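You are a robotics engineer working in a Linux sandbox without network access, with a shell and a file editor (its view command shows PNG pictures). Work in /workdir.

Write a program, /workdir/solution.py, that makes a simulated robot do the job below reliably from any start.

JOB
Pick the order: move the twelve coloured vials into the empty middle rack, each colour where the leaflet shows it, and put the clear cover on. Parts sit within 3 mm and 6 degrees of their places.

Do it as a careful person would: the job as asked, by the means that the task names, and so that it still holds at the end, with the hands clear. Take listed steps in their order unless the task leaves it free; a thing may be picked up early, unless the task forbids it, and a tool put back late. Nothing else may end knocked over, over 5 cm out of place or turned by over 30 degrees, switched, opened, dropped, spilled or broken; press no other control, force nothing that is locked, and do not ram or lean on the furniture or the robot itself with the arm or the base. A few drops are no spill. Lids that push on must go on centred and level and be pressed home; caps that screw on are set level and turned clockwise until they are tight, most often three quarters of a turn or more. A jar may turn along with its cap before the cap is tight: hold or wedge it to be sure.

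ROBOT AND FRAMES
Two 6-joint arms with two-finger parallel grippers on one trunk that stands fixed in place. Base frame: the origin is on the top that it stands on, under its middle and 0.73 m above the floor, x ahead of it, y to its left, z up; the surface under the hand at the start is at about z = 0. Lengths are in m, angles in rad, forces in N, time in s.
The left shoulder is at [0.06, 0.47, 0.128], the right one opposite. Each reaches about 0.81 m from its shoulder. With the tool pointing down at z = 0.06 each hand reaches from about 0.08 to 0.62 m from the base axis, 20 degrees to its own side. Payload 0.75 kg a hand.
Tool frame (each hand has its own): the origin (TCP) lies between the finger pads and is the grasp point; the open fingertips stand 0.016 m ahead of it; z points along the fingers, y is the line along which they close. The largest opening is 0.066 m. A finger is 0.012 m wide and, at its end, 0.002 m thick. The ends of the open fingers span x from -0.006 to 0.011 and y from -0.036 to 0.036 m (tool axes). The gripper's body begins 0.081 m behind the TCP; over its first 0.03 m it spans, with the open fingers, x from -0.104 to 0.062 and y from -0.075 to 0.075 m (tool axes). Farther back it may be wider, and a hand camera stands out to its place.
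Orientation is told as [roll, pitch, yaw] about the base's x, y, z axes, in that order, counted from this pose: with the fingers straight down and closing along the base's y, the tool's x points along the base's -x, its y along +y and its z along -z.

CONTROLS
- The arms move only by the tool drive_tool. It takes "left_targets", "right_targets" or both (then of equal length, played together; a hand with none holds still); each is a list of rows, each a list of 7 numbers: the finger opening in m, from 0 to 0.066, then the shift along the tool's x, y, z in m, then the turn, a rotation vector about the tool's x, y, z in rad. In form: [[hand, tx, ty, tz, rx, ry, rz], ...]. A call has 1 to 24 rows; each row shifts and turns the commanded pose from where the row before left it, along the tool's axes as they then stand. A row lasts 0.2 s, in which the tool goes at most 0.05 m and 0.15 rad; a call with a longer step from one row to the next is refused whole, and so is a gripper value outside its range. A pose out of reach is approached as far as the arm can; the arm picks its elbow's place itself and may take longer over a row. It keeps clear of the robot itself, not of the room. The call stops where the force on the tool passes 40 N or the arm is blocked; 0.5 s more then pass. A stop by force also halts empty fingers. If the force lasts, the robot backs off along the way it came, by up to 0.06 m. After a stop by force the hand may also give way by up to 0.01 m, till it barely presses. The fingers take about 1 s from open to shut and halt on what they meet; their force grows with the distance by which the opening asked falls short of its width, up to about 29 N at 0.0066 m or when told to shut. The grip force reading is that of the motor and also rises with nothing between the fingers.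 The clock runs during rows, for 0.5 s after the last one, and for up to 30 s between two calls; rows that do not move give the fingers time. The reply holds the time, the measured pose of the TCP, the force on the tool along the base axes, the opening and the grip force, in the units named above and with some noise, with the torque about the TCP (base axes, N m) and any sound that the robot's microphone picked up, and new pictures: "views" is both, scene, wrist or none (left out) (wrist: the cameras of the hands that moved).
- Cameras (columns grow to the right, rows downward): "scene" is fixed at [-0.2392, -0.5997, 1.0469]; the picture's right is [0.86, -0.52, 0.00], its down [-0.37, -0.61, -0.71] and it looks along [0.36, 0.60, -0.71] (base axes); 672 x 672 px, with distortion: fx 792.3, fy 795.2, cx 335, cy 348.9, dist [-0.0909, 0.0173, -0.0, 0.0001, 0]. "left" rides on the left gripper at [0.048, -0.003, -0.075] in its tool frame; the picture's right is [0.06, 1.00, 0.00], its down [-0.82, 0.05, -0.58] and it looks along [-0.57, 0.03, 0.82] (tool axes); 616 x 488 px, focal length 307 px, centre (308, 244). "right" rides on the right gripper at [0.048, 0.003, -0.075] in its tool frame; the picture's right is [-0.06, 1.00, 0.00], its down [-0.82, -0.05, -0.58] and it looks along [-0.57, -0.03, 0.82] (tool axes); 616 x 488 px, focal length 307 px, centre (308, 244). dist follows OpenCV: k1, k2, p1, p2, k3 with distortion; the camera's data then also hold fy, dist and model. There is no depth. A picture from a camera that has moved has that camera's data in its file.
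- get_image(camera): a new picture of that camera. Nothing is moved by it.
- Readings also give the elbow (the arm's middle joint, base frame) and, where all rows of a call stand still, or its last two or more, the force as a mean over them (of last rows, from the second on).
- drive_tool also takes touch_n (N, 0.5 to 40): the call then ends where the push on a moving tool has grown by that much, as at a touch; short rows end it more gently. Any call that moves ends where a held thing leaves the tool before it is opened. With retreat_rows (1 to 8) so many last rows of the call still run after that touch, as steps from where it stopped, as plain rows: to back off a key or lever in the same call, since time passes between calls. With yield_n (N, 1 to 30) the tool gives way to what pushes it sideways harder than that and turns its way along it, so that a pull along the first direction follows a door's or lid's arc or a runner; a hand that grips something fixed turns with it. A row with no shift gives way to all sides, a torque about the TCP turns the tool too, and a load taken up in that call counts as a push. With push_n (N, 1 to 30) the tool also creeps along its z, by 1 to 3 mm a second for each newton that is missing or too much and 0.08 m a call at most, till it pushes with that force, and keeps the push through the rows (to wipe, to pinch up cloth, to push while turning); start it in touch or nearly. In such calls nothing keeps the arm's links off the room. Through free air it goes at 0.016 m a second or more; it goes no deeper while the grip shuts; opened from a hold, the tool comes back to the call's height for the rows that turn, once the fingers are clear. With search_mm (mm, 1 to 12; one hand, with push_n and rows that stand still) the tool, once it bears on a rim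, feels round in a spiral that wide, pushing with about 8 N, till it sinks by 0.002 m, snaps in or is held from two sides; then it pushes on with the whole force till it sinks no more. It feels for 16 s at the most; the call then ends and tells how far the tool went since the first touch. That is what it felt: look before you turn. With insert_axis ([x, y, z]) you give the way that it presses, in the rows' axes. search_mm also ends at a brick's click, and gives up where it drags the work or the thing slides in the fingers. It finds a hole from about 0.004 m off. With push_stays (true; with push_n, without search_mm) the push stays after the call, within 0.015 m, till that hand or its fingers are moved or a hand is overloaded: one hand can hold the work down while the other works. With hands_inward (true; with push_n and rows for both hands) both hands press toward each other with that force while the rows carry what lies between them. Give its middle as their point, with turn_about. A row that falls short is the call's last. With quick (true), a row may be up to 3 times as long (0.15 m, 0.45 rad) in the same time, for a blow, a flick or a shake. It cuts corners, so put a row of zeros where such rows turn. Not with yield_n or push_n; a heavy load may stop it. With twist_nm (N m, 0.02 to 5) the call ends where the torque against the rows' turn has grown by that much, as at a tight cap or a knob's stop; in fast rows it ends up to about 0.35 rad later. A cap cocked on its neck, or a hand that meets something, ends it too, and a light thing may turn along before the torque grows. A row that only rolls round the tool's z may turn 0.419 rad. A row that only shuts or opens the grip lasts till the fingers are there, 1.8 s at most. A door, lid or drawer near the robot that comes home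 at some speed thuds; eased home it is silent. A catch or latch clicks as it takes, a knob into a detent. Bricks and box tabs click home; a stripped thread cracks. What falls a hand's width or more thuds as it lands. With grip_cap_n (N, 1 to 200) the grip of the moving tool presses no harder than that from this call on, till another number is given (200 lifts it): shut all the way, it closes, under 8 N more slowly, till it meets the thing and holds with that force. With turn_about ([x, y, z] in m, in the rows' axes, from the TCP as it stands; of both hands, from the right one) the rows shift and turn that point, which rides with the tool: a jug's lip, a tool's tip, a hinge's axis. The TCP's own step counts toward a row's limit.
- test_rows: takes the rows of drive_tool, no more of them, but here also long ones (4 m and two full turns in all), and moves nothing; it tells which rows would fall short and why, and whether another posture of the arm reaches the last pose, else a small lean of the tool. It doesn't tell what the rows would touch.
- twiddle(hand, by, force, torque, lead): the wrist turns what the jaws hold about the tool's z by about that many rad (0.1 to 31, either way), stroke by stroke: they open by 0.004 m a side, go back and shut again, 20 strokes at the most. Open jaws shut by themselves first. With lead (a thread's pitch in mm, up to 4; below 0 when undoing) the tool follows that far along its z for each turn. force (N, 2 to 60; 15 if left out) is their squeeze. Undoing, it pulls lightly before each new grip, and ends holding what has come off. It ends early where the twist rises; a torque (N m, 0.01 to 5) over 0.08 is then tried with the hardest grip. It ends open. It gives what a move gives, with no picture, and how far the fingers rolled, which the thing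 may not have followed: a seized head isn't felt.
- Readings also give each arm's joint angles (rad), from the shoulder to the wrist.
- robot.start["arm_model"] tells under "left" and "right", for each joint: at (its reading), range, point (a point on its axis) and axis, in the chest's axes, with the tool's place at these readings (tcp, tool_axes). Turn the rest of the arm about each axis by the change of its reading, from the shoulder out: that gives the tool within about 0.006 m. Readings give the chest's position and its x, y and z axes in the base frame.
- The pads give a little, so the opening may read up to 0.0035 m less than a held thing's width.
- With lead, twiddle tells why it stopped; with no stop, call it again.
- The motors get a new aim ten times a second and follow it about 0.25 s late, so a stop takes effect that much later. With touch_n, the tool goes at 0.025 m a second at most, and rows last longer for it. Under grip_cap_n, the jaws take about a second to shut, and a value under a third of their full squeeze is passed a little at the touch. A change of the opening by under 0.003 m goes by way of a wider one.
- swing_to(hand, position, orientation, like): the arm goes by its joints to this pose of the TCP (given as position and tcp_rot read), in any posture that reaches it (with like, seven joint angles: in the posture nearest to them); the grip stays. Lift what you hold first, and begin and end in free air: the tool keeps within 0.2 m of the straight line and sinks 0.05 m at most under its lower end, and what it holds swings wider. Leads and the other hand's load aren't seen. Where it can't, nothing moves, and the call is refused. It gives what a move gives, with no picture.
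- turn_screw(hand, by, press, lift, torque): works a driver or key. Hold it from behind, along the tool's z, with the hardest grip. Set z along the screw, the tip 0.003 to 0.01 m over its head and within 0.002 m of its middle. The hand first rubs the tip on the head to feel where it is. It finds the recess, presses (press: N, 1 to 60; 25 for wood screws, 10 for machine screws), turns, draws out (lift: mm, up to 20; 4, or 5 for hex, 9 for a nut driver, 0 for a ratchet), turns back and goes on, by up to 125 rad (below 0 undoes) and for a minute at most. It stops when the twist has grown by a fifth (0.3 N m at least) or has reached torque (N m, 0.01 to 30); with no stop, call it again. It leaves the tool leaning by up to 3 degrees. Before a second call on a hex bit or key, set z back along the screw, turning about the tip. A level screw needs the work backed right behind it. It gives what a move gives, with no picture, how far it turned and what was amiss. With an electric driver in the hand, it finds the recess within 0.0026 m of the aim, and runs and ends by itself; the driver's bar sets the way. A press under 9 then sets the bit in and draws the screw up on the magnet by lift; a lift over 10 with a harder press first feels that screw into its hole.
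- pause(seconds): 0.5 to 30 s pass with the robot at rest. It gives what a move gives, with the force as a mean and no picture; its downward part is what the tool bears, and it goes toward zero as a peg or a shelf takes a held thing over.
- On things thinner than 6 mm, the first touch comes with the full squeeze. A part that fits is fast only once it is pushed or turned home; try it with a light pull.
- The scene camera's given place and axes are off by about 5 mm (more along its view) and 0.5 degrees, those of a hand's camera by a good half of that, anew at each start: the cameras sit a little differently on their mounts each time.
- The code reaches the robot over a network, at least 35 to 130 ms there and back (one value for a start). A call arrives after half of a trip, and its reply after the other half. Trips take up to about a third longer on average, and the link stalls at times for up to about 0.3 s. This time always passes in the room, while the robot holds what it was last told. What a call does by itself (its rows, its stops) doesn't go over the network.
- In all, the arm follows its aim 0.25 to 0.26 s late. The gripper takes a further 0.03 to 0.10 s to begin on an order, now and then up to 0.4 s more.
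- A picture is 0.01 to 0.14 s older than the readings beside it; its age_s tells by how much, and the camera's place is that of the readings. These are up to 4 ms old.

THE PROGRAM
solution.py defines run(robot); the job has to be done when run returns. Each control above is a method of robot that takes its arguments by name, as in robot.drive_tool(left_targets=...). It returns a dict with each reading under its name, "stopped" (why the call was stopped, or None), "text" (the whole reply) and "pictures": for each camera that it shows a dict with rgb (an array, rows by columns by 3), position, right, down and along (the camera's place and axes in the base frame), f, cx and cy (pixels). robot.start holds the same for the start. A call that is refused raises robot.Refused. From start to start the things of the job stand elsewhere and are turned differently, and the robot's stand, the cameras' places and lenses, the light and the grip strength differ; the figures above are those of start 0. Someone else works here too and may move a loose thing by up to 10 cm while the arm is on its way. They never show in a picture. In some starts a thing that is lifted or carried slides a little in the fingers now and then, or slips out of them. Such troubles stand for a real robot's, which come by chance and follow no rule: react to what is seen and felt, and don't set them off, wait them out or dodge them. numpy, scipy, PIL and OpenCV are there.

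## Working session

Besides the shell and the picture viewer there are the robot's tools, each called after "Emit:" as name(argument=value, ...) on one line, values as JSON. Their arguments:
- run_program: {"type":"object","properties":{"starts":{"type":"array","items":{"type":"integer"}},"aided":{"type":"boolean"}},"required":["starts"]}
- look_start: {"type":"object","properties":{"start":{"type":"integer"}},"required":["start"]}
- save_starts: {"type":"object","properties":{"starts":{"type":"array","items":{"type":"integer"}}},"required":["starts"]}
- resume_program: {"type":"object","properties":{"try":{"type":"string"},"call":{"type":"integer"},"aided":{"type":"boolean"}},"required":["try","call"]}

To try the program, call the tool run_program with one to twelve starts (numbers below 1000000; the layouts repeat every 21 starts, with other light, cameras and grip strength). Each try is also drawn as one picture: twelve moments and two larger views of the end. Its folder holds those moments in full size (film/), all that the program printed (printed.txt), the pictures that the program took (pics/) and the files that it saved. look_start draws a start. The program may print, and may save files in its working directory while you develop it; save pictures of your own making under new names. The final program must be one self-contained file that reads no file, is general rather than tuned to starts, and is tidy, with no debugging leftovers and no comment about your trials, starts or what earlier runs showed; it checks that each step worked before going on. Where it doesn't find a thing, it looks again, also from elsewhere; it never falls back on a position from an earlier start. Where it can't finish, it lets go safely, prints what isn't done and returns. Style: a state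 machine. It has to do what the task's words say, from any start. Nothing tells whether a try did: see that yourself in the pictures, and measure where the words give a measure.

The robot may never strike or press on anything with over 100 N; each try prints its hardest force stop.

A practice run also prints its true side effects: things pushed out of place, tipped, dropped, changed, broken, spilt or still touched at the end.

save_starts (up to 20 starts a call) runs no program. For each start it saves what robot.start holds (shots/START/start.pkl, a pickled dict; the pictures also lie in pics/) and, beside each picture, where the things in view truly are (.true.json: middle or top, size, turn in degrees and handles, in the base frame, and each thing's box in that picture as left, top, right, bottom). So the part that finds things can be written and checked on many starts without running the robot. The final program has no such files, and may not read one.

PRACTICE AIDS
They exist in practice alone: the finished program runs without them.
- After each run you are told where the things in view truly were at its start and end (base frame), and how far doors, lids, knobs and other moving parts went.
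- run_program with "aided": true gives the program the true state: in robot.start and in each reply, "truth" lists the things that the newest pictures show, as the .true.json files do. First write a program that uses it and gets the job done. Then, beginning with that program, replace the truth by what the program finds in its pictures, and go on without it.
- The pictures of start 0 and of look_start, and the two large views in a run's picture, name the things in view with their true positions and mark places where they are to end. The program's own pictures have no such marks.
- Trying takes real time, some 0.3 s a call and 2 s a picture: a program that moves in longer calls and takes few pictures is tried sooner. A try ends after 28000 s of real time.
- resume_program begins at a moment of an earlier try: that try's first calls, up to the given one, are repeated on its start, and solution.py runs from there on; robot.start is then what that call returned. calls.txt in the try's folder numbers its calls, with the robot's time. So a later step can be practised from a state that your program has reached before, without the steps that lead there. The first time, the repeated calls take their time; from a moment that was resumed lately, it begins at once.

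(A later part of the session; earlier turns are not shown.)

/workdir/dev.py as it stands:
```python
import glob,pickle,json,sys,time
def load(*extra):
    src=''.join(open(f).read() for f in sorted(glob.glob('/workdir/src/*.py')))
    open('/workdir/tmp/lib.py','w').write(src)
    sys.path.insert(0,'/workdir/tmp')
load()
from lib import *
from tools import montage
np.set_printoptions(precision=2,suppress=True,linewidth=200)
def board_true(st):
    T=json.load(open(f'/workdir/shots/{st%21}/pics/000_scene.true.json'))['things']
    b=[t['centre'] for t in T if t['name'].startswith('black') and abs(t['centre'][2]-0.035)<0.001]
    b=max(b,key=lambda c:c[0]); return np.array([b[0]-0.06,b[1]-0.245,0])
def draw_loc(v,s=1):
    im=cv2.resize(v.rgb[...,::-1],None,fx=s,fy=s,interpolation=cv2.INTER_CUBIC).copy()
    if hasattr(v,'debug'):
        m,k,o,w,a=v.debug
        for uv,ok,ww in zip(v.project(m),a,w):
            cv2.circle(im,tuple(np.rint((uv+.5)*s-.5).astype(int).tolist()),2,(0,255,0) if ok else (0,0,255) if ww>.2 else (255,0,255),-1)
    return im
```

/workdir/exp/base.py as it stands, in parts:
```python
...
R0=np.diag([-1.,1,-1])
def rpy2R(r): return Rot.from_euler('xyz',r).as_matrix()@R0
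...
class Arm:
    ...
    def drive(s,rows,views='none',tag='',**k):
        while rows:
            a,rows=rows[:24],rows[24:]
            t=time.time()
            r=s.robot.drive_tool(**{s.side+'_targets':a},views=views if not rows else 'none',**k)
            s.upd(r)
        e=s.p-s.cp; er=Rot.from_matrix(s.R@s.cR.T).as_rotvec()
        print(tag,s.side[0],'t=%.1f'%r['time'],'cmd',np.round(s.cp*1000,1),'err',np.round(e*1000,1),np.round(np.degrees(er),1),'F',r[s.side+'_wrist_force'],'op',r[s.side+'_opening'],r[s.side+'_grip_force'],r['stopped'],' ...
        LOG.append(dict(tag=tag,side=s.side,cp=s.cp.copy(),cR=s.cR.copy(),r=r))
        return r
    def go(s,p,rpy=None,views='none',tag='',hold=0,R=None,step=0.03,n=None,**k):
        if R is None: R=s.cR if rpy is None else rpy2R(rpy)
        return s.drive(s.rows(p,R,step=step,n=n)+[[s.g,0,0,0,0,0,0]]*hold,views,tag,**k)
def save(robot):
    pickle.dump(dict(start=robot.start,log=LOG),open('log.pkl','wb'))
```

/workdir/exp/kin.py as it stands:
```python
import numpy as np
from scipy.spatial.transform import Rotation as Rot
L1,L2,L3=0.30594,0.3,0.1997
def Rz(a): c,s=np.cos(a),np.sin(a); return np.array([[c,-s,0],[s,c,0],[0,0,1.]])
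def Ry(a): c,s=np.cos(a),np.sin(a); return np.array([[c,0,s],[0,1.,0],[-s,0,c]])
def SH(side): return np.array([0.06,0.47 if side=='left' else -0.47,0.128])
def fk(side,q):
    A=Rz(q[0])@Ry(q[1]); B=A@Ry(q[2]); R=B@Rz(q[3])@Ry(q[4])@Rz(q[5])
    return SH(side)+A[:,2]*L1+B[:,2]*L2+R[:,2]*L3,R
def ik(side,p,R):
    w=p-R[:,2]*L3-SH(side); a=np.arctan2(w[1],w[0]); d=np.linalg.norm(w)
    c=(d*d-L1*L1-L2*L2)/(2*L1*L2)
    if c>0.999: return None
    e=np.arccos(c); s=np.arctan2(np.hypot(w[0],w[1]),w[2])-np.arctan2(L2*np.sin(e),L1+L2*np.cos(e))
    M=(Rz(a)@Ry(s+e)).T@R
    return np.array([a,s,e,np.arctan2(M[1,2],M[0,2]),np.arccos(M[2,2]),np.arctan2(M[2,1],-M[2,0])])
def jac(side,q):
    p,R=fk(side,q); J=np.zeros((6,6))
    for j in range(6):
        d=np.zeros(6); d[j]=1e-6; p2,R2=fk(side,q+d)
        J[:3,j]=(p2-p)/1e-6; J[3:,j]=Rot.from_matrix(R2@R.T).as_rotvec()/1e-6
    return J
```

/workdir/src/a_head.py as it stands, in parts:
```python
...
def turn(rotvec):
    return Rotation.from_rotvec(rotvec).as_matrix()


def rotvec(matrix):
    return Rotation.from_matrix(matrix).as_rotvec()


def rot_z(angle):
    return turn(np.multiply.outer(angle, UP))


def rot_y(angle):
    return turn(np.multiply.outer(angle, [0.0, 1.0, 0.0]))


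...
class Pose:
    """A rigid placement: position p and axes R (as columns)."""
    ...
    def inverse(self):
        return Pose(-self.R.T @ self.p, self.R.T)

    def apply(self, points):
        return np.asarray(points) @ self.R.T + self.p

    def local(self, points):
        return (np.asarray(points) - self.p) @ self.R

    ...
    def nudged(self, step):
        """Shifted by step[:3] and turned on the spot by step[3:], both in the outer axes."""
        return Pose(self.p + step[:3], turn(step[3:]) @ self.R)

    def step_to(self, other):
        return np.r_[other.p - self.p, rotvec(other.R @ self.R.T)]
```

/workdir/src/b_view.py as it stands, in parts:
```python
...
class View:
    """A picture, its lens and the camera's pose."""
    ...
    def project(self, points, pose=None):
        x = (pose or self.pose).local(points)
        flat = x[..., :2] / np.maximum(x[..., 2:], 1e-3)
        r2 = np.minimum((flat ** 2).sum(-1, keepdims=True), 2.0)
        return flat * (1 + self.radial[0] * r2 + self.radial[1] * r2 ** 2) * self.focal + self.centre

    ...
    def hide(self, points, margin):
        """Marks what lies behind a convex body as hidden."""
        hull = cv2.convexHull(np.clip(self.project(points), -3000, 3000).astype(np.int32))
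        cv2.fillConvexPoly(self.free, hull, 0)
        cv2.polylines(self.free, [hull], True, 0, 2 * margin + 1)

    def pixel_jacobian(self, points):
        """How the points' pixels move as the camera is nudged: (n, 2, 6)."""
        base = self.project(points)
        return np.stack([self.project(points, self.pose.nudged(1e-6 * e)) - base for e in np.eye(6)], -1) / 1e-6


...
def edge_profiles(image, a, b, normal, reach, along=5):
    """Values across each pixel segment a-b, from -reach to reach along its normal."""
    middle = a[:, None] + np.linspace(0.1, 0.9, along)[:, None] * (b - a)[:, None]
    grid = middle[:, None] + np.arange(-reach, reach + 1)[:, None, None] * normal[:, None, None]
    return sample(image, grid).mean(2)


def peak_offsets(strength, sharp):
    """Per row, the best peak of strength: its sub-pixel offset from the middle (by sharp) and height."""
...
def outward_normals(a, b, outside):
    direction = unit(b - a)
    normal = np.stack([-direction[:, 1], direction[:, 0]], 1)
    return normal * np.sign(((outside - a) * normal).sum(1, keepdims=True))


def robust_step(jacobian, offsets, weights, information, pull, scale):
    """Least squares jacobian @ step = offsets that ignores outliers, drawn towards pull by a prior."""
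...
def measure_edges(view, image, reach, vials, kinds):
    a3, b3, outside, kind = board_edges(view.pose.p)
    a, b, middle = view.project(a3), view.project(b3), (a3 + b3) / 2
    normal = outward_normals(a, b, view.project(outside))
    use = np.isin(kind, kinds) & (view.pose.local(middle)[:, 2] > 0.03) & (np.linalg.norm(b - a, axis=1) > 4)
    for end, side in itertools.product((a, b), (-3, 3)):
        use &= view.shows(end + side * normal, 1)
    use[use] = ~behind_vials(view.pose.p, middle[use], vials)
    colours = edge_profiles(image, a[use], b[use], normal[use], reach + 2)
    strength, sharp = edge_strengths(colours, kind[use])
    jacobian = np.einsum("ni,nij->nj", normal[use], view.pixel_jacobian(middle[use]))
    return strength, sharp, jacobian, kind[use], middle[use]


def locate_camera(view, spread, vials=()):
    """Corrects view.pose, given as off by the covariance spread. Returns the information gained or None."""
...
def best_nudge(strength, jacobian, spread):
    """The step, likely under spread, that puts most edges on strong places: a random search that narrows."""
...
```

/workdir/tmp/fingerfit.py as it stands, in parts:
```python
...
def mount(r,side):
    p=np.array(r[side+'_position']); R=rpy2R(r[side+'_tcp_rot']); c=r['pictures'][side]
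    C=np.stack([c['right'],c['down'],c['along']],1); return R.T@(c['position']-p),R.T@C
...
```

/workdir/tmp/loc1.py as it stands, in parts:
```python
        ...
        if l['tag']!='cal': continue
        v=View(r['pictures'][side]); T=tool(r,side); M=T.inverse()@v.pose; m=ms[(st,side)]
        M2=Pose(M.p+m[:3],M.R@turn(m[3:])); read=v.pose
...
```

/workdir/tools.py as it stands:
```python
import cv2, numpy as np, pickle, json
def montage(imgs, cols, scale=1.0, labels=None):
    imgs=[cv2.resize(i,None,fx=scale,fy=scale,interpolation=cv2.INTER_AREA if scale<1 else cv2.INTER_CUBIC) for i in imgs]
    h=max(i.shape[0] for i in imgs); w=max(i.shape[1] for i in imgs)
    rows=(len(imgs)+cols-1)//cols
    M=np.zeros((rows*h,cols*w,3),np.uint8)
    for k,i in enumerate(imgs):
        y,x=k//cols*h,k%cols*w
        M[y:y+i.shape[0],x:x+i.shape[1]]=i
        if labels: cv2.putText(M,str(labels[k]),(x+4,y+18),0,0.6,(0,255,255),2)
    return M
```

```bash
cd /workdir; sed -i "s/^        print(tag,s.side/        0 and print(tag,s.side/" exp/base.py; cat > exp/e3.py <<'EOF'
def goq(A,q,tag='',hold=0,n=1,**k):
    q0=ik(A.side,A.cp,A.cR)
    while True:
        P=[fk(A.side,q0+(q-q0)*i/n) for i in range(n+1)]
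        if all(np.linalg.norm(a[0]-b[0])<0.04 and Rot.from_matrix(a[1].T@b[1]).magnitude()<0.14 for a,b in zip(P,P[1:])): break
        n+=1
    rows=[]
    for p,R in P[1:]: rows+=A.rows(p,R,n=1)
    return A.drive(rows+[[A.g,0,0,0,0,0,0]]*hold,'none',tag,**k)
def run(robot):
    L=Arm(robot,'left'); R=Arm(robot,'right'); A=L
    try:
        R.go([0.25,-0.4,0.25],[0,0,0],tag='park')
        q=ik(A.side,np.array([0.33,0.05,0.15]),Rz(-0.6)@Ry(-0.2)@R0); goq(A,q,tag='lag0')
        for j,stp in ((0,.002),(1,.004),(2,.004),(4,.004)):
            for k in list(range(1,13))+list(range(11,-1,-1)):
                goq(A,q+np.eye(6)[j]*stp*k,tag='j%d'%j)
        for n in (1,4,10):
            for k in range(3):
                for dz in (0.03,0.01,0,-0.01,-0.02):
                    A.go([0.33,0.05,0.15+dz],tag='z%d'%n,n=n)
        for k in range(2):
            for dz in (0.03,0.01,0,-0.01,-0.02):
                A.go([0.33,0.05,0.15+dz],tag='touch',touch_n=30)
        for k in range(2):
            for dz in (0.03,0.01,0,-0.01,-0.02):
                A.go([0.33,0.05,0.15+dz],tag='hold',hold=4,n=2)
    finally: save(robot)
EOF
cat exp/base.py exp/kin.py exp/e3.py > solution.py
```

```text
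(no output)
```

Emit:
run_program(starts=[3])

```text
start 3: the program ran to its end; ended at 187 s after 163 calls; force stops 0; side effects: none; picture: runs/005_start3/film.png
truly, at the start (base frame, m): red capped vial middle [0.435, 0.027, 0.032], turned -152.0 degrees; black capped vial middle [0.4, 0.185, 0.035], turned -76.0 degrees; green capped vial middle [0.4, 0.095, 0.035], turned -134.0 degrees; yellow capped vial middle [0.373, 0.125, 0.035], turned -68.0 degrees; yellow capped vial middle [0.307, 0.185, 0.035], turned -139.0 degrees; green capped vial middle [0.28, 0.155, 0.035], turned -71.0 degrees; red capped vial middle [0.224, 0.243, 0.032], turned -39.0 degrees; black capped vial middle [0.253, 0.095, 0.035], turned -88.0 degrees; black capped vial middle [0.485, -0.236, 0.024], turned -56.0 degrees; red capped vial middle [0.315, -0.163, 0.032], turned 158.0 degrees; green capped vial middle [0.338, -0.201, 0.032], turned -111.0 degrees; yellow capped vial middle [0.453, -0.349, 0.032], turned 148.0 degrees; clear rack cover middle [0.25, -0.302, 0.038], turned -179.0 degrees; white capped vial middle [0.307, 0.125, 0.035], turned -66.0 degrees; white capped vial middle [0.307, 0.155, 0.035], turned -99.0 degrees; white capped vial middle [0.28, 0.125, 0.035], turned -25.0 degrees
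truly, at the end (base frame, m): red capped vial middle [0.435, 0.027, 0.032], turned -152.0 degrees; black capped vial middle [0.4, 0.185, 0.035], turned -76.0 degrees; green capped vial middle [0.4, 0.095, 0.035], turned -134.0 degrees; yellow capped vial middle [0.373, 0.125, 0.035], turned -68.0 degrees; yellow capped vial middle [0.307, 0.185, 0.035], turned -139.0 degrees; green capped vial middle [0.28, 0.155, 0.035], turned -71.0 degrees; red capped vial middle [0.224, 0.243, 0.032], turned -39.0 degrees; black capped vial middle [0.253, 0.095, 0.035], turned -88.0 degrees; black capped vial middle [0.485, -0.236, 0.024], turned -56.0 degrees; red capped vial middle [0.315, -0.163, 0.032], turned 158.0 degrees; green capped vial middle [0.338, -0.201, 0.032], turned -111.0 degrees; yellow capped vial middle [0.453, -0.349, 0.032], turned 148.0 degrees; clear rack cover middle [0.25, -0.302, 0.038], turned -179.0 degrees; white capped vial middle [0.373, 0.095, 0.035], turned -81.0 degrees; white capped vial middle [0.28, 0.095, 0.035], turned -64.0 degrees; white capped vial middle [0.307, 0.125, 0.035], turned -66.0 degrees
```

```bash
cd /workdir; cat > tmp/lag.py <<'EOF'
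import sys,glob; sys.path.insert(0,'exp')
from base import *; from kin import *
np.set_printoptions(precision=1,suppress=True,linewidth=250)
d=pickle.load(open(sorted(glob.glob('runs/*'))[-1]+'/log.pkl','rb'))
G={}
for l in d['log'][1:]:
    s=l['side']; r=l['r']
    qc=ik(s,l['cp'],l['cR']); q=ik(s,np.array(r[s+'_position']),rpy2R(r[s+'_tcp_rot']))
    G.setdefault(l['tag'],[]).append(np.r_[qc,q,np.array(r[s+'_position'])-l['cp']])
q0=G['lag0'][0][:6]
for j in (0,1,2,4):
    X=np.array(G['j%d'%j]); print('joint',j); print(' cmd',np.round((X[:,j]-q0[j])*1000).astype(int))
    for i in range(6): print('  q%d'%i,np.round((X[:,6+i]-q0[i])*1000).astype(int))
for t in('z1','z4','z10','touch','hold'):
    X=np.array(G[t]); print(t)
    for i in range(3): print('  ','xyz'[i],X[:,12+i]*1000)
EOF
python3 tmp/lag.py
```

```text
joint 0
 cmd [ 2  4  6  8 10 12 14 16 18 20 22 24 22 20 18 16 14 12 10  8  6  4  2  0]
  q0 [ 0  0  1  3  5  7  8 10 13 17 17 21 21 21 20 18 16 13 12 10  6  4  3 -1]
  q1 [-10  -9  -7  -8  -8  -7  -7  -7  -4  -2  -3  -2  -2  -2  -1  -1  -1   1   3   1   1   1   1   1]
  q2 [-5 -2 -3 -1  0  0  0  0  2 -1  0  0  0 -1 -2 -2 -3 -5 -7 -5 -5 -6 -5 -5]
  q3 [-2  1 -1 -1 -1  1  2  3  2  1  2  1  1  1  2  1  1  3  2  3  4  4  4  5]
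  q4 [ 5  2  3  2  1 -4 -3 -3 -1  1  0  0 -1  0  3  3  3  4  6  4  4  4  4  4]
  q5 [-3 -4 -2 -1  1 -1 -2 -2 -1 -1 -2  1  1  2  1 -2 -1 -2 -2 -2 -7 -7 -6 -6]
joint 1
 cmd [ 4  8 12 16 20 24 28 32 36 40 44 48 44 40 36 32 28 24 20 16 12  8  4  0]
  q0 [-2 -2 -2 -3 -3 -2 -2 -2 -2 -2 -2 -2 -2 -1 -1 -1 -2 -2 -1 -1 -1 -1 -2 -1]
  q1 [ 1  4  5  7 12 17 20 28 31 31 40 42 42 43 42 42 41 41 42 40 32 29 22 21]
  q2 [-4 -4 -3 -5 -4 -4 -2  1 -3 -1 -1 -1 -1 -3 -1 -1  0  0 -2 -3 -4 -1  0 -1]
  q3 [6 4 4 3 4 3 2 2 3 3 3 3 3 1 3 3 4 4 3 3 2 3 3 3]
  q4 [-1  0  0  3  1 -1 -4 -1  2 -4  3  1  1  4  0  0 -2 -2  1 -1  2  0  0  3]
  q5 [-7 -6 -6  0  0  0  0  1  1  1  0  1  1  4 -5 -5 -6 -6 -5 -5 -4 -5 -5 -5]
joint 2
 cmd [ 4  8 12 16 20 24 28 32 36 40 44 48 44 40 36 32 28 24 20 16 12  8  4  0]
  q0 [-2 -1 -1 -2 -1 -1 -1 -1 -1 -1 -1 -1 -1 -1 -1 -1 -1 -1 -1 -2 -1 -1 -1 -1]
  q1 [17 16 15 15 15 14 14 14 14 11 12 13 13 13 11 11 11 11 13 11 12 12 10 11]
  q2 [ 1  6  6 11 15 19 21 30 30 40 39 43 42 42 33 29 27 25 17 13  4  4  4  1]
  q3 [4 3 2 3 2 3 3 3 3 2 3 3 3 3 2 3 4 3 4 4 3 2 2 3]
  q4 [ 2 -1  5  3  0  0 -1 -3 -2 -5 -2 -2  2  2  7  5  5  3  6  7  8  6  4  4]
  q5 [-5 -5 -5 -7 -3 -5 -5 -6 -6 -5 -5 -5 -4 -6 -5 -5 -5 -5 -5 -5 -4 -4 -4 -4]
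joint 4
 cmd [ 4  8 12 16 20 24 28 32 36 40 44 48 44 40 36 32 28 24 20 16 12  8  4  0]
  q0 [-1 -1  0 -1 -1 -1 -2 -2 -2 -1 -1 -1 -1 -2 -1 -2 -1 -1 -1 -2 -1 -1 -1 -1]
  q1 [11 10 10  9 10  9 10  9  9  8  8  9  8  9  9  8  9  9  7  8  9  9  9  7]
  q2 [ 0  0  0  1  0  0 -1  0  0  0  1 -1  0 -1 -2 -1 -3 -3 -1 -2 -4 -4 -4 -2]
  q3 [3 2 2 2 4 4 6 3 3 4 3 4 6 6 4 5 4 4 4 5 5 5 4 4]
  q4 [ 5 10 10 10 20 21 22 30 30 39 39 50 46 47 46 44 32 31 26 22 19 18 16  0]
  q5 [-4 -3 -3 -3 -4 -4 -5 -6 -6 -5 -3 -3 -4 -4 -3 -4 -5 -6 -4 -4 -4 -4 -5 -4]
z1
   x [-0.3  0.5  0.8  0.4 -0.3  1.1  0.5  0.7  0.9  0.8 -1.  -0.1  1.   0.8  0.6]
   y [ 0.7 -1.4 -1.4 -0.7  0.  -1.  -0.1 -0.3 -0.8 -0.8  2.8  1.4 -0.4 -0.5 -0.6]
   z [-12.7  -1.8   1.    1.9   4.1  -9.6  -5.3  -1.4   3.2   6.2 -12.   -2.8   2.9   6.2   5.6]
z4
   x [ 0.1  0.8  1.4  0.9  1.  -0.4  0.6  1.1  0.7  0.8  0.4  1.2  0.9  1.1  0.8]
   y [ 1.   0.  -1.1 -0.8 -1.1  1.3 -0.6 -1.  -0.7 -1.2  0.1 -1.6 -0.7 -1.5 -1.3]
   z [-11.   -3.    1.    2.9   4.7 -13.4  -3.4   0.7   3.1   4.5 -10.9  -2.4  -1.2   2.7   3.8]
z10
   x [0.3 0.9 0.7 0.6 0.6 0.3 0.8 1.4 0.9 0.7 0.4 1.5 1.2 1.1 1.2]
   y [ 0.3 -1.  -0.8 -1.3 -1.   0.2 -0.9 -2.2 -1.2 -1.3 -0.1 -2.1 -2.2 -1.8 -2.1]
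   z [-12.6  -4.5  -2.5   0.8   2.8 -12.5  -4.9   0.4   0.8   2.7 -13.4  -4.3  -1.9  -0.1   1. ]
touch
   x [-0.2 -0.2 -0.2 -0.1 -0.3 -0.7  0.4  0.5  0.3  0.8]
   y [ 0.8 -0.8 -1.1 -1.3 -1.2  0.3 -1.6 -1.8 -1.9 -2.7]
   z [-16.1  -9.1  -5.6  -1.6   2.2 -14.6  -5.4  -2.5   0.6   1.9]
hold
   x [ 0.5  1.2  1.5  0.2  0.5 -0.1  1.1  0.7  0.5  0.2]
   y [-1.6 -2.5 -2.8 -1.6 -2.1 -0.2 -2.2 -1.7 -1.3 -1.2]
   z [-14.3  -7.   -3.2  -3.5   0.8 -16.5  -7.6  -5.5  -3.    0. ]
```

```bash
cd /workdir; cat > src/c_arm.py <<'EOF'


# ----------------------------------------------------------------------------------------------
# An arm: its kinematics, their calibration from the pictures, and its moves
# ----------------------------------------------------------------------------------------------
TOOL_DOWN = np.diag([-1.0, 1.0, -1.0])
UPPER_ARM, FOREARM, HAND, ELBOW_SET = 0.30594, 0.3, 0.1997, 0.1974
JOINT_LOW = np.array([-2.9, -1.0, 0.30, -1.5, 0.30, -2.85])
JOINT_HIGH = np.array([2.9, 1.36, 2.65, 1.5, 2.12, 2.85])
JOINT_SLACK = np.array([0.0025, 0.0095, 0.004, 0.0025, 0.003, 0.003])  # half the dead band that friction makes
FINGERTIP = np.array([0.0033, 0.0, 0.016])  # the middle between the fingertips, in the tool frame
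WIDE_OPEN = 0.066
# Doubt about: the board's place (6), joint zeros (6), joint sag (5), the tool on the wrist (6).
CALIBRATION_DOUBT = np.r_[0.008, 0.008, 0.001, 0.002, 0.002, 0.02, 0.025, 0.015, 0.025, 0.06, 0.03, 0.05,
                          [0.01] * 5, [0.001] * 3, [0.005] * 3]
LOCAL_DOUBT = np.r_[[0.0006] * 3, [0.003] * 3]


class Trouble(Exception):
    """A step did not work; the state machine decides how to go on."""


def finger_section(depth, opening, side):
    """The four corners of a finger's cross-section at some depth behind its tip (tool frame)."""
    inner, outer = opening / 2 + 0.103 * depth, opening / 2 + 0.002 + 0.428 * depth
    return np.array([[x, side * y, FINGERTIP[2] - depth]
                     for x in (0.0082 + 0.203 * depth, -0.0016 - 0.367 * depth) for y in (inner, outer)])


def forward(q):
    """Position and axes of the tool, and the elbow, relative to the shoulder; q is (..., 6)."""
    upper = rot_z(q[..., 0]) @ rot_y(q[..., 1])
    fore = upper @ rot_y(q[..., 2])
    axes = fore @ rot_z(q[..., 3]) @ rot_y(q[..., 4]) @ rot_z(q[..., 5])
    elbow = upper[..., 2] * UPPER_ARM
    return elbow + fore[..., 2] * FOREARM + axes[..., 2] * HAND, axes, elbow


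def backward(position, axes):
    """Joint angles for a tool pose relative to the shoulder; a stretched elbow where it is out of reach."""
    wrist = position - axes[..., 2] * HAND
    waist = np.arctan2(wrist[..., 1], wrist[..., 0])
    elbow = np.arccos(np.clip(((wrist ** 2).sum(-1) - UPPER_ARM ** 2 - FOREARM ** 2) / (2 * UPPER_ARM * FOREARM), -1, 1))
    shoulder = (np.arctan2(np.hypot(wrist[..., 0], wrist[..., 1]), wrist[..., 2])
                - np.arctan2(FOREARM * np.sin(elbow), UPPER_ARM + FOREARM * np.cos(elbow)))
    m = np.swapaxes(rot_z(waist) @ rot_y(shoulder + elbow), -1, -2) @ axes
    return np.stack([waist, shoulder, elbow, np.arctan2(m[..., 1, 2], m[..., 0, 2]),
                     np.arccos(np.clip(m[..., 2, 2], -1, 1)), np.arctan2(m[..., 2, 1], -m[..., 2, 0])], -1)


def joint_margin(q):
    return np.minimum(q - JOINT_LOW, JOINT_HIGH - q).min(-1)


def joint_errors(calibration, q):
    """How far the joints truly are from their readings: a zero each, and sag under gravity."""
    slope = q[..., 1] + q[..., 2]
    sag = calibration[12:17]
    errors = np.zeros(q.shape) + calibration[6:12]
    errors[..., 1] += sag[0] * np.sin(q[..., 1]) + sag[1] * np.sin(slope)
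    errors[..., 2] += sag[2] * np.sin(slope)
    errors[..., 3] += sag[3] * np.sin(slope) * np.sin(q[..., 3]) * np.sin(q[..., 4])
    errors[..., 4] += sag[4] * (np.cos(slope) * np.sin(q[..., 4]) + np.sin(slope) * np.cos(q[..., 3]) * np.cos(q[..., 4]))
    return errors


class Arm:
    def __init__(self, robot, side):
        self.robot, self.side = robot, side
        self.shoulder = np.array(robot.start["chest position"]) + robot.start["arm_model"][side]["point"][1]
        self.base = Pose(np.zeros(3), np.eye(3))  # the robot's base in the world
        self.calibration = np.zeros(len(CALIBRATION_DOUBT))
        self.doubt = np.diag(CALIBRATION_DOUBT ** 2)
        self.local = np.zeros(6)  # what the calibration missed at the last picture
        self.read(robot.start)
        self.command, self.slack, self.opening = self.q.copy(), np.zeros(6), WIDE_OPEN
        self.mount = self.reading.inverse() @ View(robot.start["pictures"][side]).pose

    def read(self, reply):
        self.reply = reply
        axes = Rotation.from_euler("xyz", reply[f"{self.side}_tcp_rot"]).as_matrix() @ TOOL_DOWN
        self.reading = Pose(np.array(reply[f"{self.side}_position"], float), axes)
        self.q = backward(self.reading.p - self.shoulder, axes)
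        self.width = reply[f"{self.side}_opening"]

    # -- where the tool truly is --------------------------------------------------------------
    def frames(self, calibration=None):
        """The shoulder in the world, and the tool on the wrist."""
        x = self.calibration if calibration is None else calibration
        return (Pose(x[:3], turn(x[3:6])) @ self.base @ Pose(self.shoulder, np.eye(3)),
                Pose(x[17:20], turn(x[20:23])))

    def modelled(self, q, calibration=None):
        x = self.calibration if calibration is None else calibration
        shoulder, on_wrist = self.frames(x)
        return shoulder @ Pose(*forward(q + joint_errors(x, q))[:2]) @ on_wrist

    @property
    def tool(self):
        return self.modelled(self.q).nudged(self.local)

    def joints_for(self, position, axes):
        """The readings at which the tool truly has these poses (one or many)."""
        shoulder, on_wrist = self.frames()
        axes = turn(-self.local[3:]) @ axes @ on_wrist.R.T
        true = backward(shoulder.local(position - self.local[:3] - axes @ on_wrist.p), shoulder.R.T @ axes)
        return true - joint_errors(self.calibration, true - joint_errors(self.calibration, true))

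    def links(self, q):
        """Tool positions, tool axes and elbows in the world for many readings."""
        shoulder, _ = self.frames()
        position, axes, elbow = forward(q + joint_errors(self.calibration, q))
        return shoulder.apply(position), shoulder.R @ axes, shoulder.apply(elbow)

    # -- seeing -------------------------------------------------------------------------------
    def picture(self):
        """The hand camera's view (from the last reply if that holds one) with the fingers masked."""
        picture = self.reply["pictures"].get(self.side) if self.reply.get("pictures") else None
        view = View(picture or self.robot.get_image(camera=self.side)["pictures"][self.side])
        self.reply = {}
        view.pose = self.mount
        for side in (-1, 1):
            view.hide(np.concatenate([finger_section(d, self.width, side) for d in (0, 0.058)]), 3)
            view.hide([[x, side * (self.width / 2 + y), z] for y in (0.006, 0.037)
                       for x, z in ((0.024, -0.042), (0.027, -0.05), (0.024, -0.06), (-0.03, -0.066))], 3)
        view.pose, view.arm, view.q = self.tool @ self.mount, self, self.q
        return view

    def locate(self, view, vials):
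        """Corrects the view by the board's edges, and the calibration by the view."""
        tool = self.modelled(view.q)
        jacobian = np.stack([tool.step_to(self.modelled(view.q, self.calibration + 1e-6 * e)) / 1e-6
                             for e in np.eye(len(self.calibration))], 1)
        spread = jacobian @ self.doubt @ jacobian.T + np.diag(LOCAL_DOUBT ** 2)
        lever = np.eye(6)
        lever[:3, 3:] = np.cross(np.eye(3), tool.R @ self.mount.p).T
        view.pose = tool @ self.mount
        gained = locate_camera(view, lever @ spread @ lever.T, vials)
        self.local = np.zeros(6)
        if gained is None:
            return False
        true = view.pose @ self.mount.inverse()
        left = np.linalg.inv(np.linalg.inv(spread) + lever.T @ gained @ lever / 2)
        gain = self.doubt @ jacobian.T @ np.linalg.inv(spread)
        view.innovation = tool.step_to(true)
        self.calibration = self.calibration + gain @ tool.step_to(true)
        self.doubt = self.doubt - gain @ (spread - left) @ gain.T + np.diag((0.004 * CALIBRATION_DOUBT) ** 2)
        self.local = self.modelled(view.q).step_to(true)
        return True

    def calibrate_mount(self, views):
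        """Finds how the camera sits on the hand from the open fingers' edges in some of its pictures."""
        light = np.sort([view.rgb.max(2) for view in views], axis=0)[-2].astype(np.float32)
        view, given = views[0], self.mount
        kept, pieces = view.pose, []
        for side in (-1, 1):
            tip, middle, root = (finger_section(d, self.width, side) for d in (0, 0.03, 0.045))
            for a, b, out, count in ((tip[0], tip[2], (0, -side, 0), 2), (tip[2], root[2], (0, -side, 0), 10),
                                     (tip[1], middle[1], (1, side, 0), 10)):
                cuts = a + np.linspace(0.12, 0.9, count + 1)[:, None] * (b - a)
                pieces.append(np.stack([cuts[:-1], cuts[1:], cuts[:-1] + 0.002 * np.array(out)], 1))
        pieces = np.concatenate(pieces)
        spread = np.diag(np.r_[[0.003] * 3, [0.004] * 3] ** 2)
        view.pose = given
        for reach, scale in ((50, None), (8, 2.0), (4, 0.8), (4, 0.5)):
            a, b, outside = (view.project(pieces[:, k]) for k in range(3))
            normal = outward_normals(a, b, outside)
            values = edge_profiles(light, a, b, normal, reach)
            before, after = values[:, :-2], values[:, 2:]
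            strength = np.log((after + 10) / (before + 10)) * (np.roll(before, 2, axis=1) < 90)
            jacobian = np.einsum("ni,nij->nj", normal, view.pixel_jacobian(pieces[:, :2].mean(1)))
            if scale is None:
                step = best_nudge(np.clip(strength, 0, 1), jacobian, spread)
            else:
                offsets, height = peak_offsets(strength, after - before)
                step, _ = robust_step(jacobian, offsets, 4.0 * (height > 0.4), np.linalg.inv(spread),
                                      view.pose.step_to(given), scale)
            view.pose = view.pose.nudged(step)
        fitted, view.pose = view.pose, kept
        if ((height > 0.4) & (np.abs(offsets) < 1)).mean() < 0.5:
            return False
        self.mount = fitted
        return True

    # -- moving -------------------------------------------------------------------------------
    def follow(self, path, look=False, **options):
        """Drives through the joint readings in path, one row each, taking up the joints' slack on the way."""
        rows, start, at, slack = [], self.q, self.q, self.slack
        before = first = self.command
        pose = Pose(*forward(before)[:2])
        for k, q in enumerate(path):
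            ahead = path[min(k + 2, len(path) - 1)] - at
            share = np.clip(np.abs(ahead) / (0.5 * JOINT_SLACK), 0, 1) ** 2
            slack, at = slack + share * (np.sign(ahead) * JOINT_SLACK - slack), q
            aim = first + q - start + slack - self.slack
            whole = pose.step_to(Pose(*forward(aim)[:2]))
            parts = int(max(np.linalg.norm(whole[:3]) / 0.045, np.linalg.norm(whole[3:]) / 0.14)) + 1
            for part in range(1, parts + 1):
                after = Pose(*forward(before + (aim - before) * part / parts)[:2])
                step, pose = pose.inverse() @ after, after
                rows.append([float(v) for v in (self.opening, *step.p, *rotvec(step.R))])
            before = aim
        rows += [[float(self.opening)] + [0.0] * 6] * look
        stopped = None
        for k in range(0, len(rows), 24):
            views = "wrist" if look and k + 24 >= len(rows) else "none"
            reply = self.robot.drive_tool(**{f"{self.side}_targets": rows[k:k + 24]}, views=views, **options)
            self.read(reply)
            stopped = reply["stopped"] or ("out of reach" if "out of reach" in reply["text"] else None)
            if stopped:
                self.command, self.slack = self.q.copy(), np.zeros(6)
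                return stopped
        short = np.abs(self.q - start).max() < 0.1
        self.command = before
        self.slack = np.clip(slack + short * (path[-1] - self.q), -JOINT_SLACK, JOINT_SLACK)
        return stopped

    def line(self, target, pace=0.012):
        """Joint readings along the straight way from the tool's pose to target."""
        start = self.tool
        step = start.step_to(target)
        count = int(max(np.linalg.norm(step[:3]) / pace, np.linalg.norm(step[3:]) / 0.08)) + 1
        shares = np.arange(1, count + 1)[:, None] / count
        path = self.joints_for(start.p + shares * step[:3], turn(shares * step[3:]) @ start.R)
        if joint_margin(path).min() < -0.07:
            raise Trouble("the arm cannot reach along that line")
        return path

    def move(self, target, pace=0.012, look=False, **options):
        return self.follow(self.line(target, pace), look, **options)

    def settle(self, target, sideways=0.0005, height=0.0015, tries=6, point=FINGERTIP):
        """Moves until a point of the tool rests near enough to its place in target."""
        for _ in range(tries):
            miss = target.apply(point) - self.tool.apply(point)
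            if (np.hypot(*miss[:2]) < sideways and abs(miss[2]) < height
                    and np.linalg.norm(self.tool.step_to(target)[3:]) < 0.025):
                return True
            if self.move(target):
                raise Trouble("the hand met something")
        return False

    def grip(self, opening, look=False, **options):
        self.opening = opening
        self.follow(self.q[None], look, **options)
EOF
cat > tmp/ekf.py <<'EOF'
import sys; sys.path.insert(0,'.')
from dev import *
class Rb: pass
ms=pickle.load(open('tmp/mounts.pkl','rb'))
for st in (3,6,9):
    d=pickle.load(open(f'runs/004_start{st}/log.pkl','rb')); B=board_true(st)
    rb=Rb(); rb.start=d['start']
    for side in('left','right'):
        A=Arm(rb,side); A.base=Pose(-B+[0.005,-0.004,0],np.eye(3)); g=A.mount
        ls=[l['r'] for l in d['log'] if l['tag']=='cal' and l['side']==side]
        vs=[]
        for r in ls:
            if r[side+'_opening']>0.06 and len(vs)<4: A.read(r); vs.append(A.picture())
        ok=A.calibrate_mount(vs); print(st,side,ok,(A.mount.p-g.p)*1000,ms[(st,side)][:3]*1000)
        ls.sort(key=lambda r:-(r[side+'_position'][2]>0.17))
        I=[]
        for r in ls:
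            A.read(r); v=A.picture(); ok=A.locate(v,[])
            I.append(v.innovation if ok else np.zeros(6)*np.nan)
        I=np.array(I)*1000
        print('  pos',np.round(np.linalg.norm(I[:,:3],axis=1),1)); print('  rot',np.round(np.linalg.norm(I[:,3:],axis=1)))
        print('  ',A.calibration*1000)
EOF
python3 tmp/ekf.py
```

```text
3 left True [ 3.89 -2.48  1.18] [ 4.01 -2.3   1.58]
  pos [8.3 2.3 1.3 0.5 0.8 0.8 0.6 0.9 0.5 1.5 1.  0.5 0.5 0.3 0.3 0.3 0.4 0.4 0.6 0.1 0.1 0.3 0.3 0.4]
  rot [41.  9.  7.  4.  3.  5.  2.  5.  2.  4.  1.  2.  1.  2.  2.  2.  2.  1.  3.  1.  2.  2.  3.  2.]
   [ -3.96   7.14  -0.01  -1.57   3.14   5.38   8.54  -1.76  -4.93 -45.42  -1.38  43.09  -1.28   0.28  -0.78  -1.07  -0.46   0.16   0.04  -0.14   4.16  -0.17   0.43]
3 right True [ 3.06 -2.46 -5.61] [ 2.25 -1.72 -6.15]
  pos [7.2 2.  0.8 0.4 1.8 1.1 0.6 0.8 0.3 0.2 0.3 0.4 0.1 0.2 0.3 0.3 0.1 0.2 0.7 0.3 0.4 0.8 0.4 0.1]
  rot [86.  7.  3.  5.  2.  2.  1.  3.  3.  0.  2.  1.  3.  1.  1.  1.  2.  1.  1.  2.  1.  2.  2.  2.]
   [ -7.92   3.86  -0.14  -0.84  -0.11  -9.52  23.96  -1.69   4.21 -49.55 -34.41 -36.34  -0.18   0.36  -2.76  -3.45   0.23   0.42  -0.24  -0.46  -2.35   1.42  -0.38]
6 left True [1.88 1.06 0.38] [2.02 1.69 0.45]
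  pos [11.6  2.4  2.1  0.5  0.4  0.8  0.4  0.5  0.3  0.6  0.3  0.2  0.3  0.7  0.2  0.3  0.3  0.1  0.7  0.4  0.7  0.3  0.2  0.5]
  rot [98.  8.  6.  3.  2.  5.  5.  4.  2.  3.  2.  1.  1.  2.  3.  3.  1.  1.  3.  2.  3.  3.  3.  2.]
   [ -6.23  10.86   0.02  -2.15   2.44   7.99  17.16  -0.62  -7.06 -84.99 -15.44  39.2   -2.29   0.62  -1.34   0.31  -0.78   0.09   0.04  -0.13   5.31  -3.5    0.41]
6 right True [ 2.29 -0.18 -0.79] [ 1.17 -0.77 -0.83]
  pos [6.1 1.7 1.  0.6 0.4 0.9 0.6 0.8 0.5 0.3 0.4 0.4 0.5 0.3 0.4 0.5 0.2 0.5 0.3 0.4 0.3 0.1 0.4 0.5]
  rot [25.  7.  1.  2.  1.  4.  3.  2.  3.  1.  3.  3.  2.  4.  3.  4.  1.  2.  0.  3.  1.  0.  1.  1.]
   [ -2.54   3.59   0.3   -2.59  -2.2   -5.    13.41   1.59   0.95 -28.38  -1.2    7.6    0.8    1.43   0.14  -0.41   0.8   -0.02   0.1   -0.35  -0.4    0.48   0.08]
9 left True [-1.1   0.96 -1.67] [-1.47  0.79 -1.59]
  pos [3.1 3.5 1.2 1.  2.5 2.4 0.8 0.9 0.8 1.2 1.9 0.6 0.8 0.6 0.7 0.4 0.6 0.5 0.4 0.5 0.5 0.3 0.2 0.4]
  rot [11. 11.  7.  2.  6.  3.  4.  5.  3.  4.  2.  4.  2.  3.  1.  3.  2.  1.  2.  1.  2.  1.  3.  2.]
   [ -3.58   3.67   0.15   1.93  -2.87   1.69  -5.75  -0.96   9.72   6.49 -13.45  -9.23   1.85  -1.63  -1.86  -0.37  -3.49   0.23  -0.04  -0.19   1.68  -1.25  -0.12]
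9 right True [2.57 0.91 0.39] [2.78 0.42 0.32]
  pos [6.4 2.4 2.9 0.7 1.8 1.  0.7 1.  0.6 0.1 1.  0.6 0.2 0.7 0.4 0.2 0.4 0.7 0.5 0.3 0.7 0.3 0.5 0.5]
  rot [39. 10.  7.  2.  2.  5.  1.  3.  4.  2.  6.  1.  3.  3.  1.  1.  2.  1.  2.  3.  3.  1.  2.  1.]
   [ -2.68   1.87   0.46  -3.77  -5.93  -6.36   3.81   1.26   8.8    4.89 -12.6  -40.24   1.38   1.59  -1.96   4.7   -2.22   0.37  -0.19  -0.82  -2.67  -3.96  -0.41]
```

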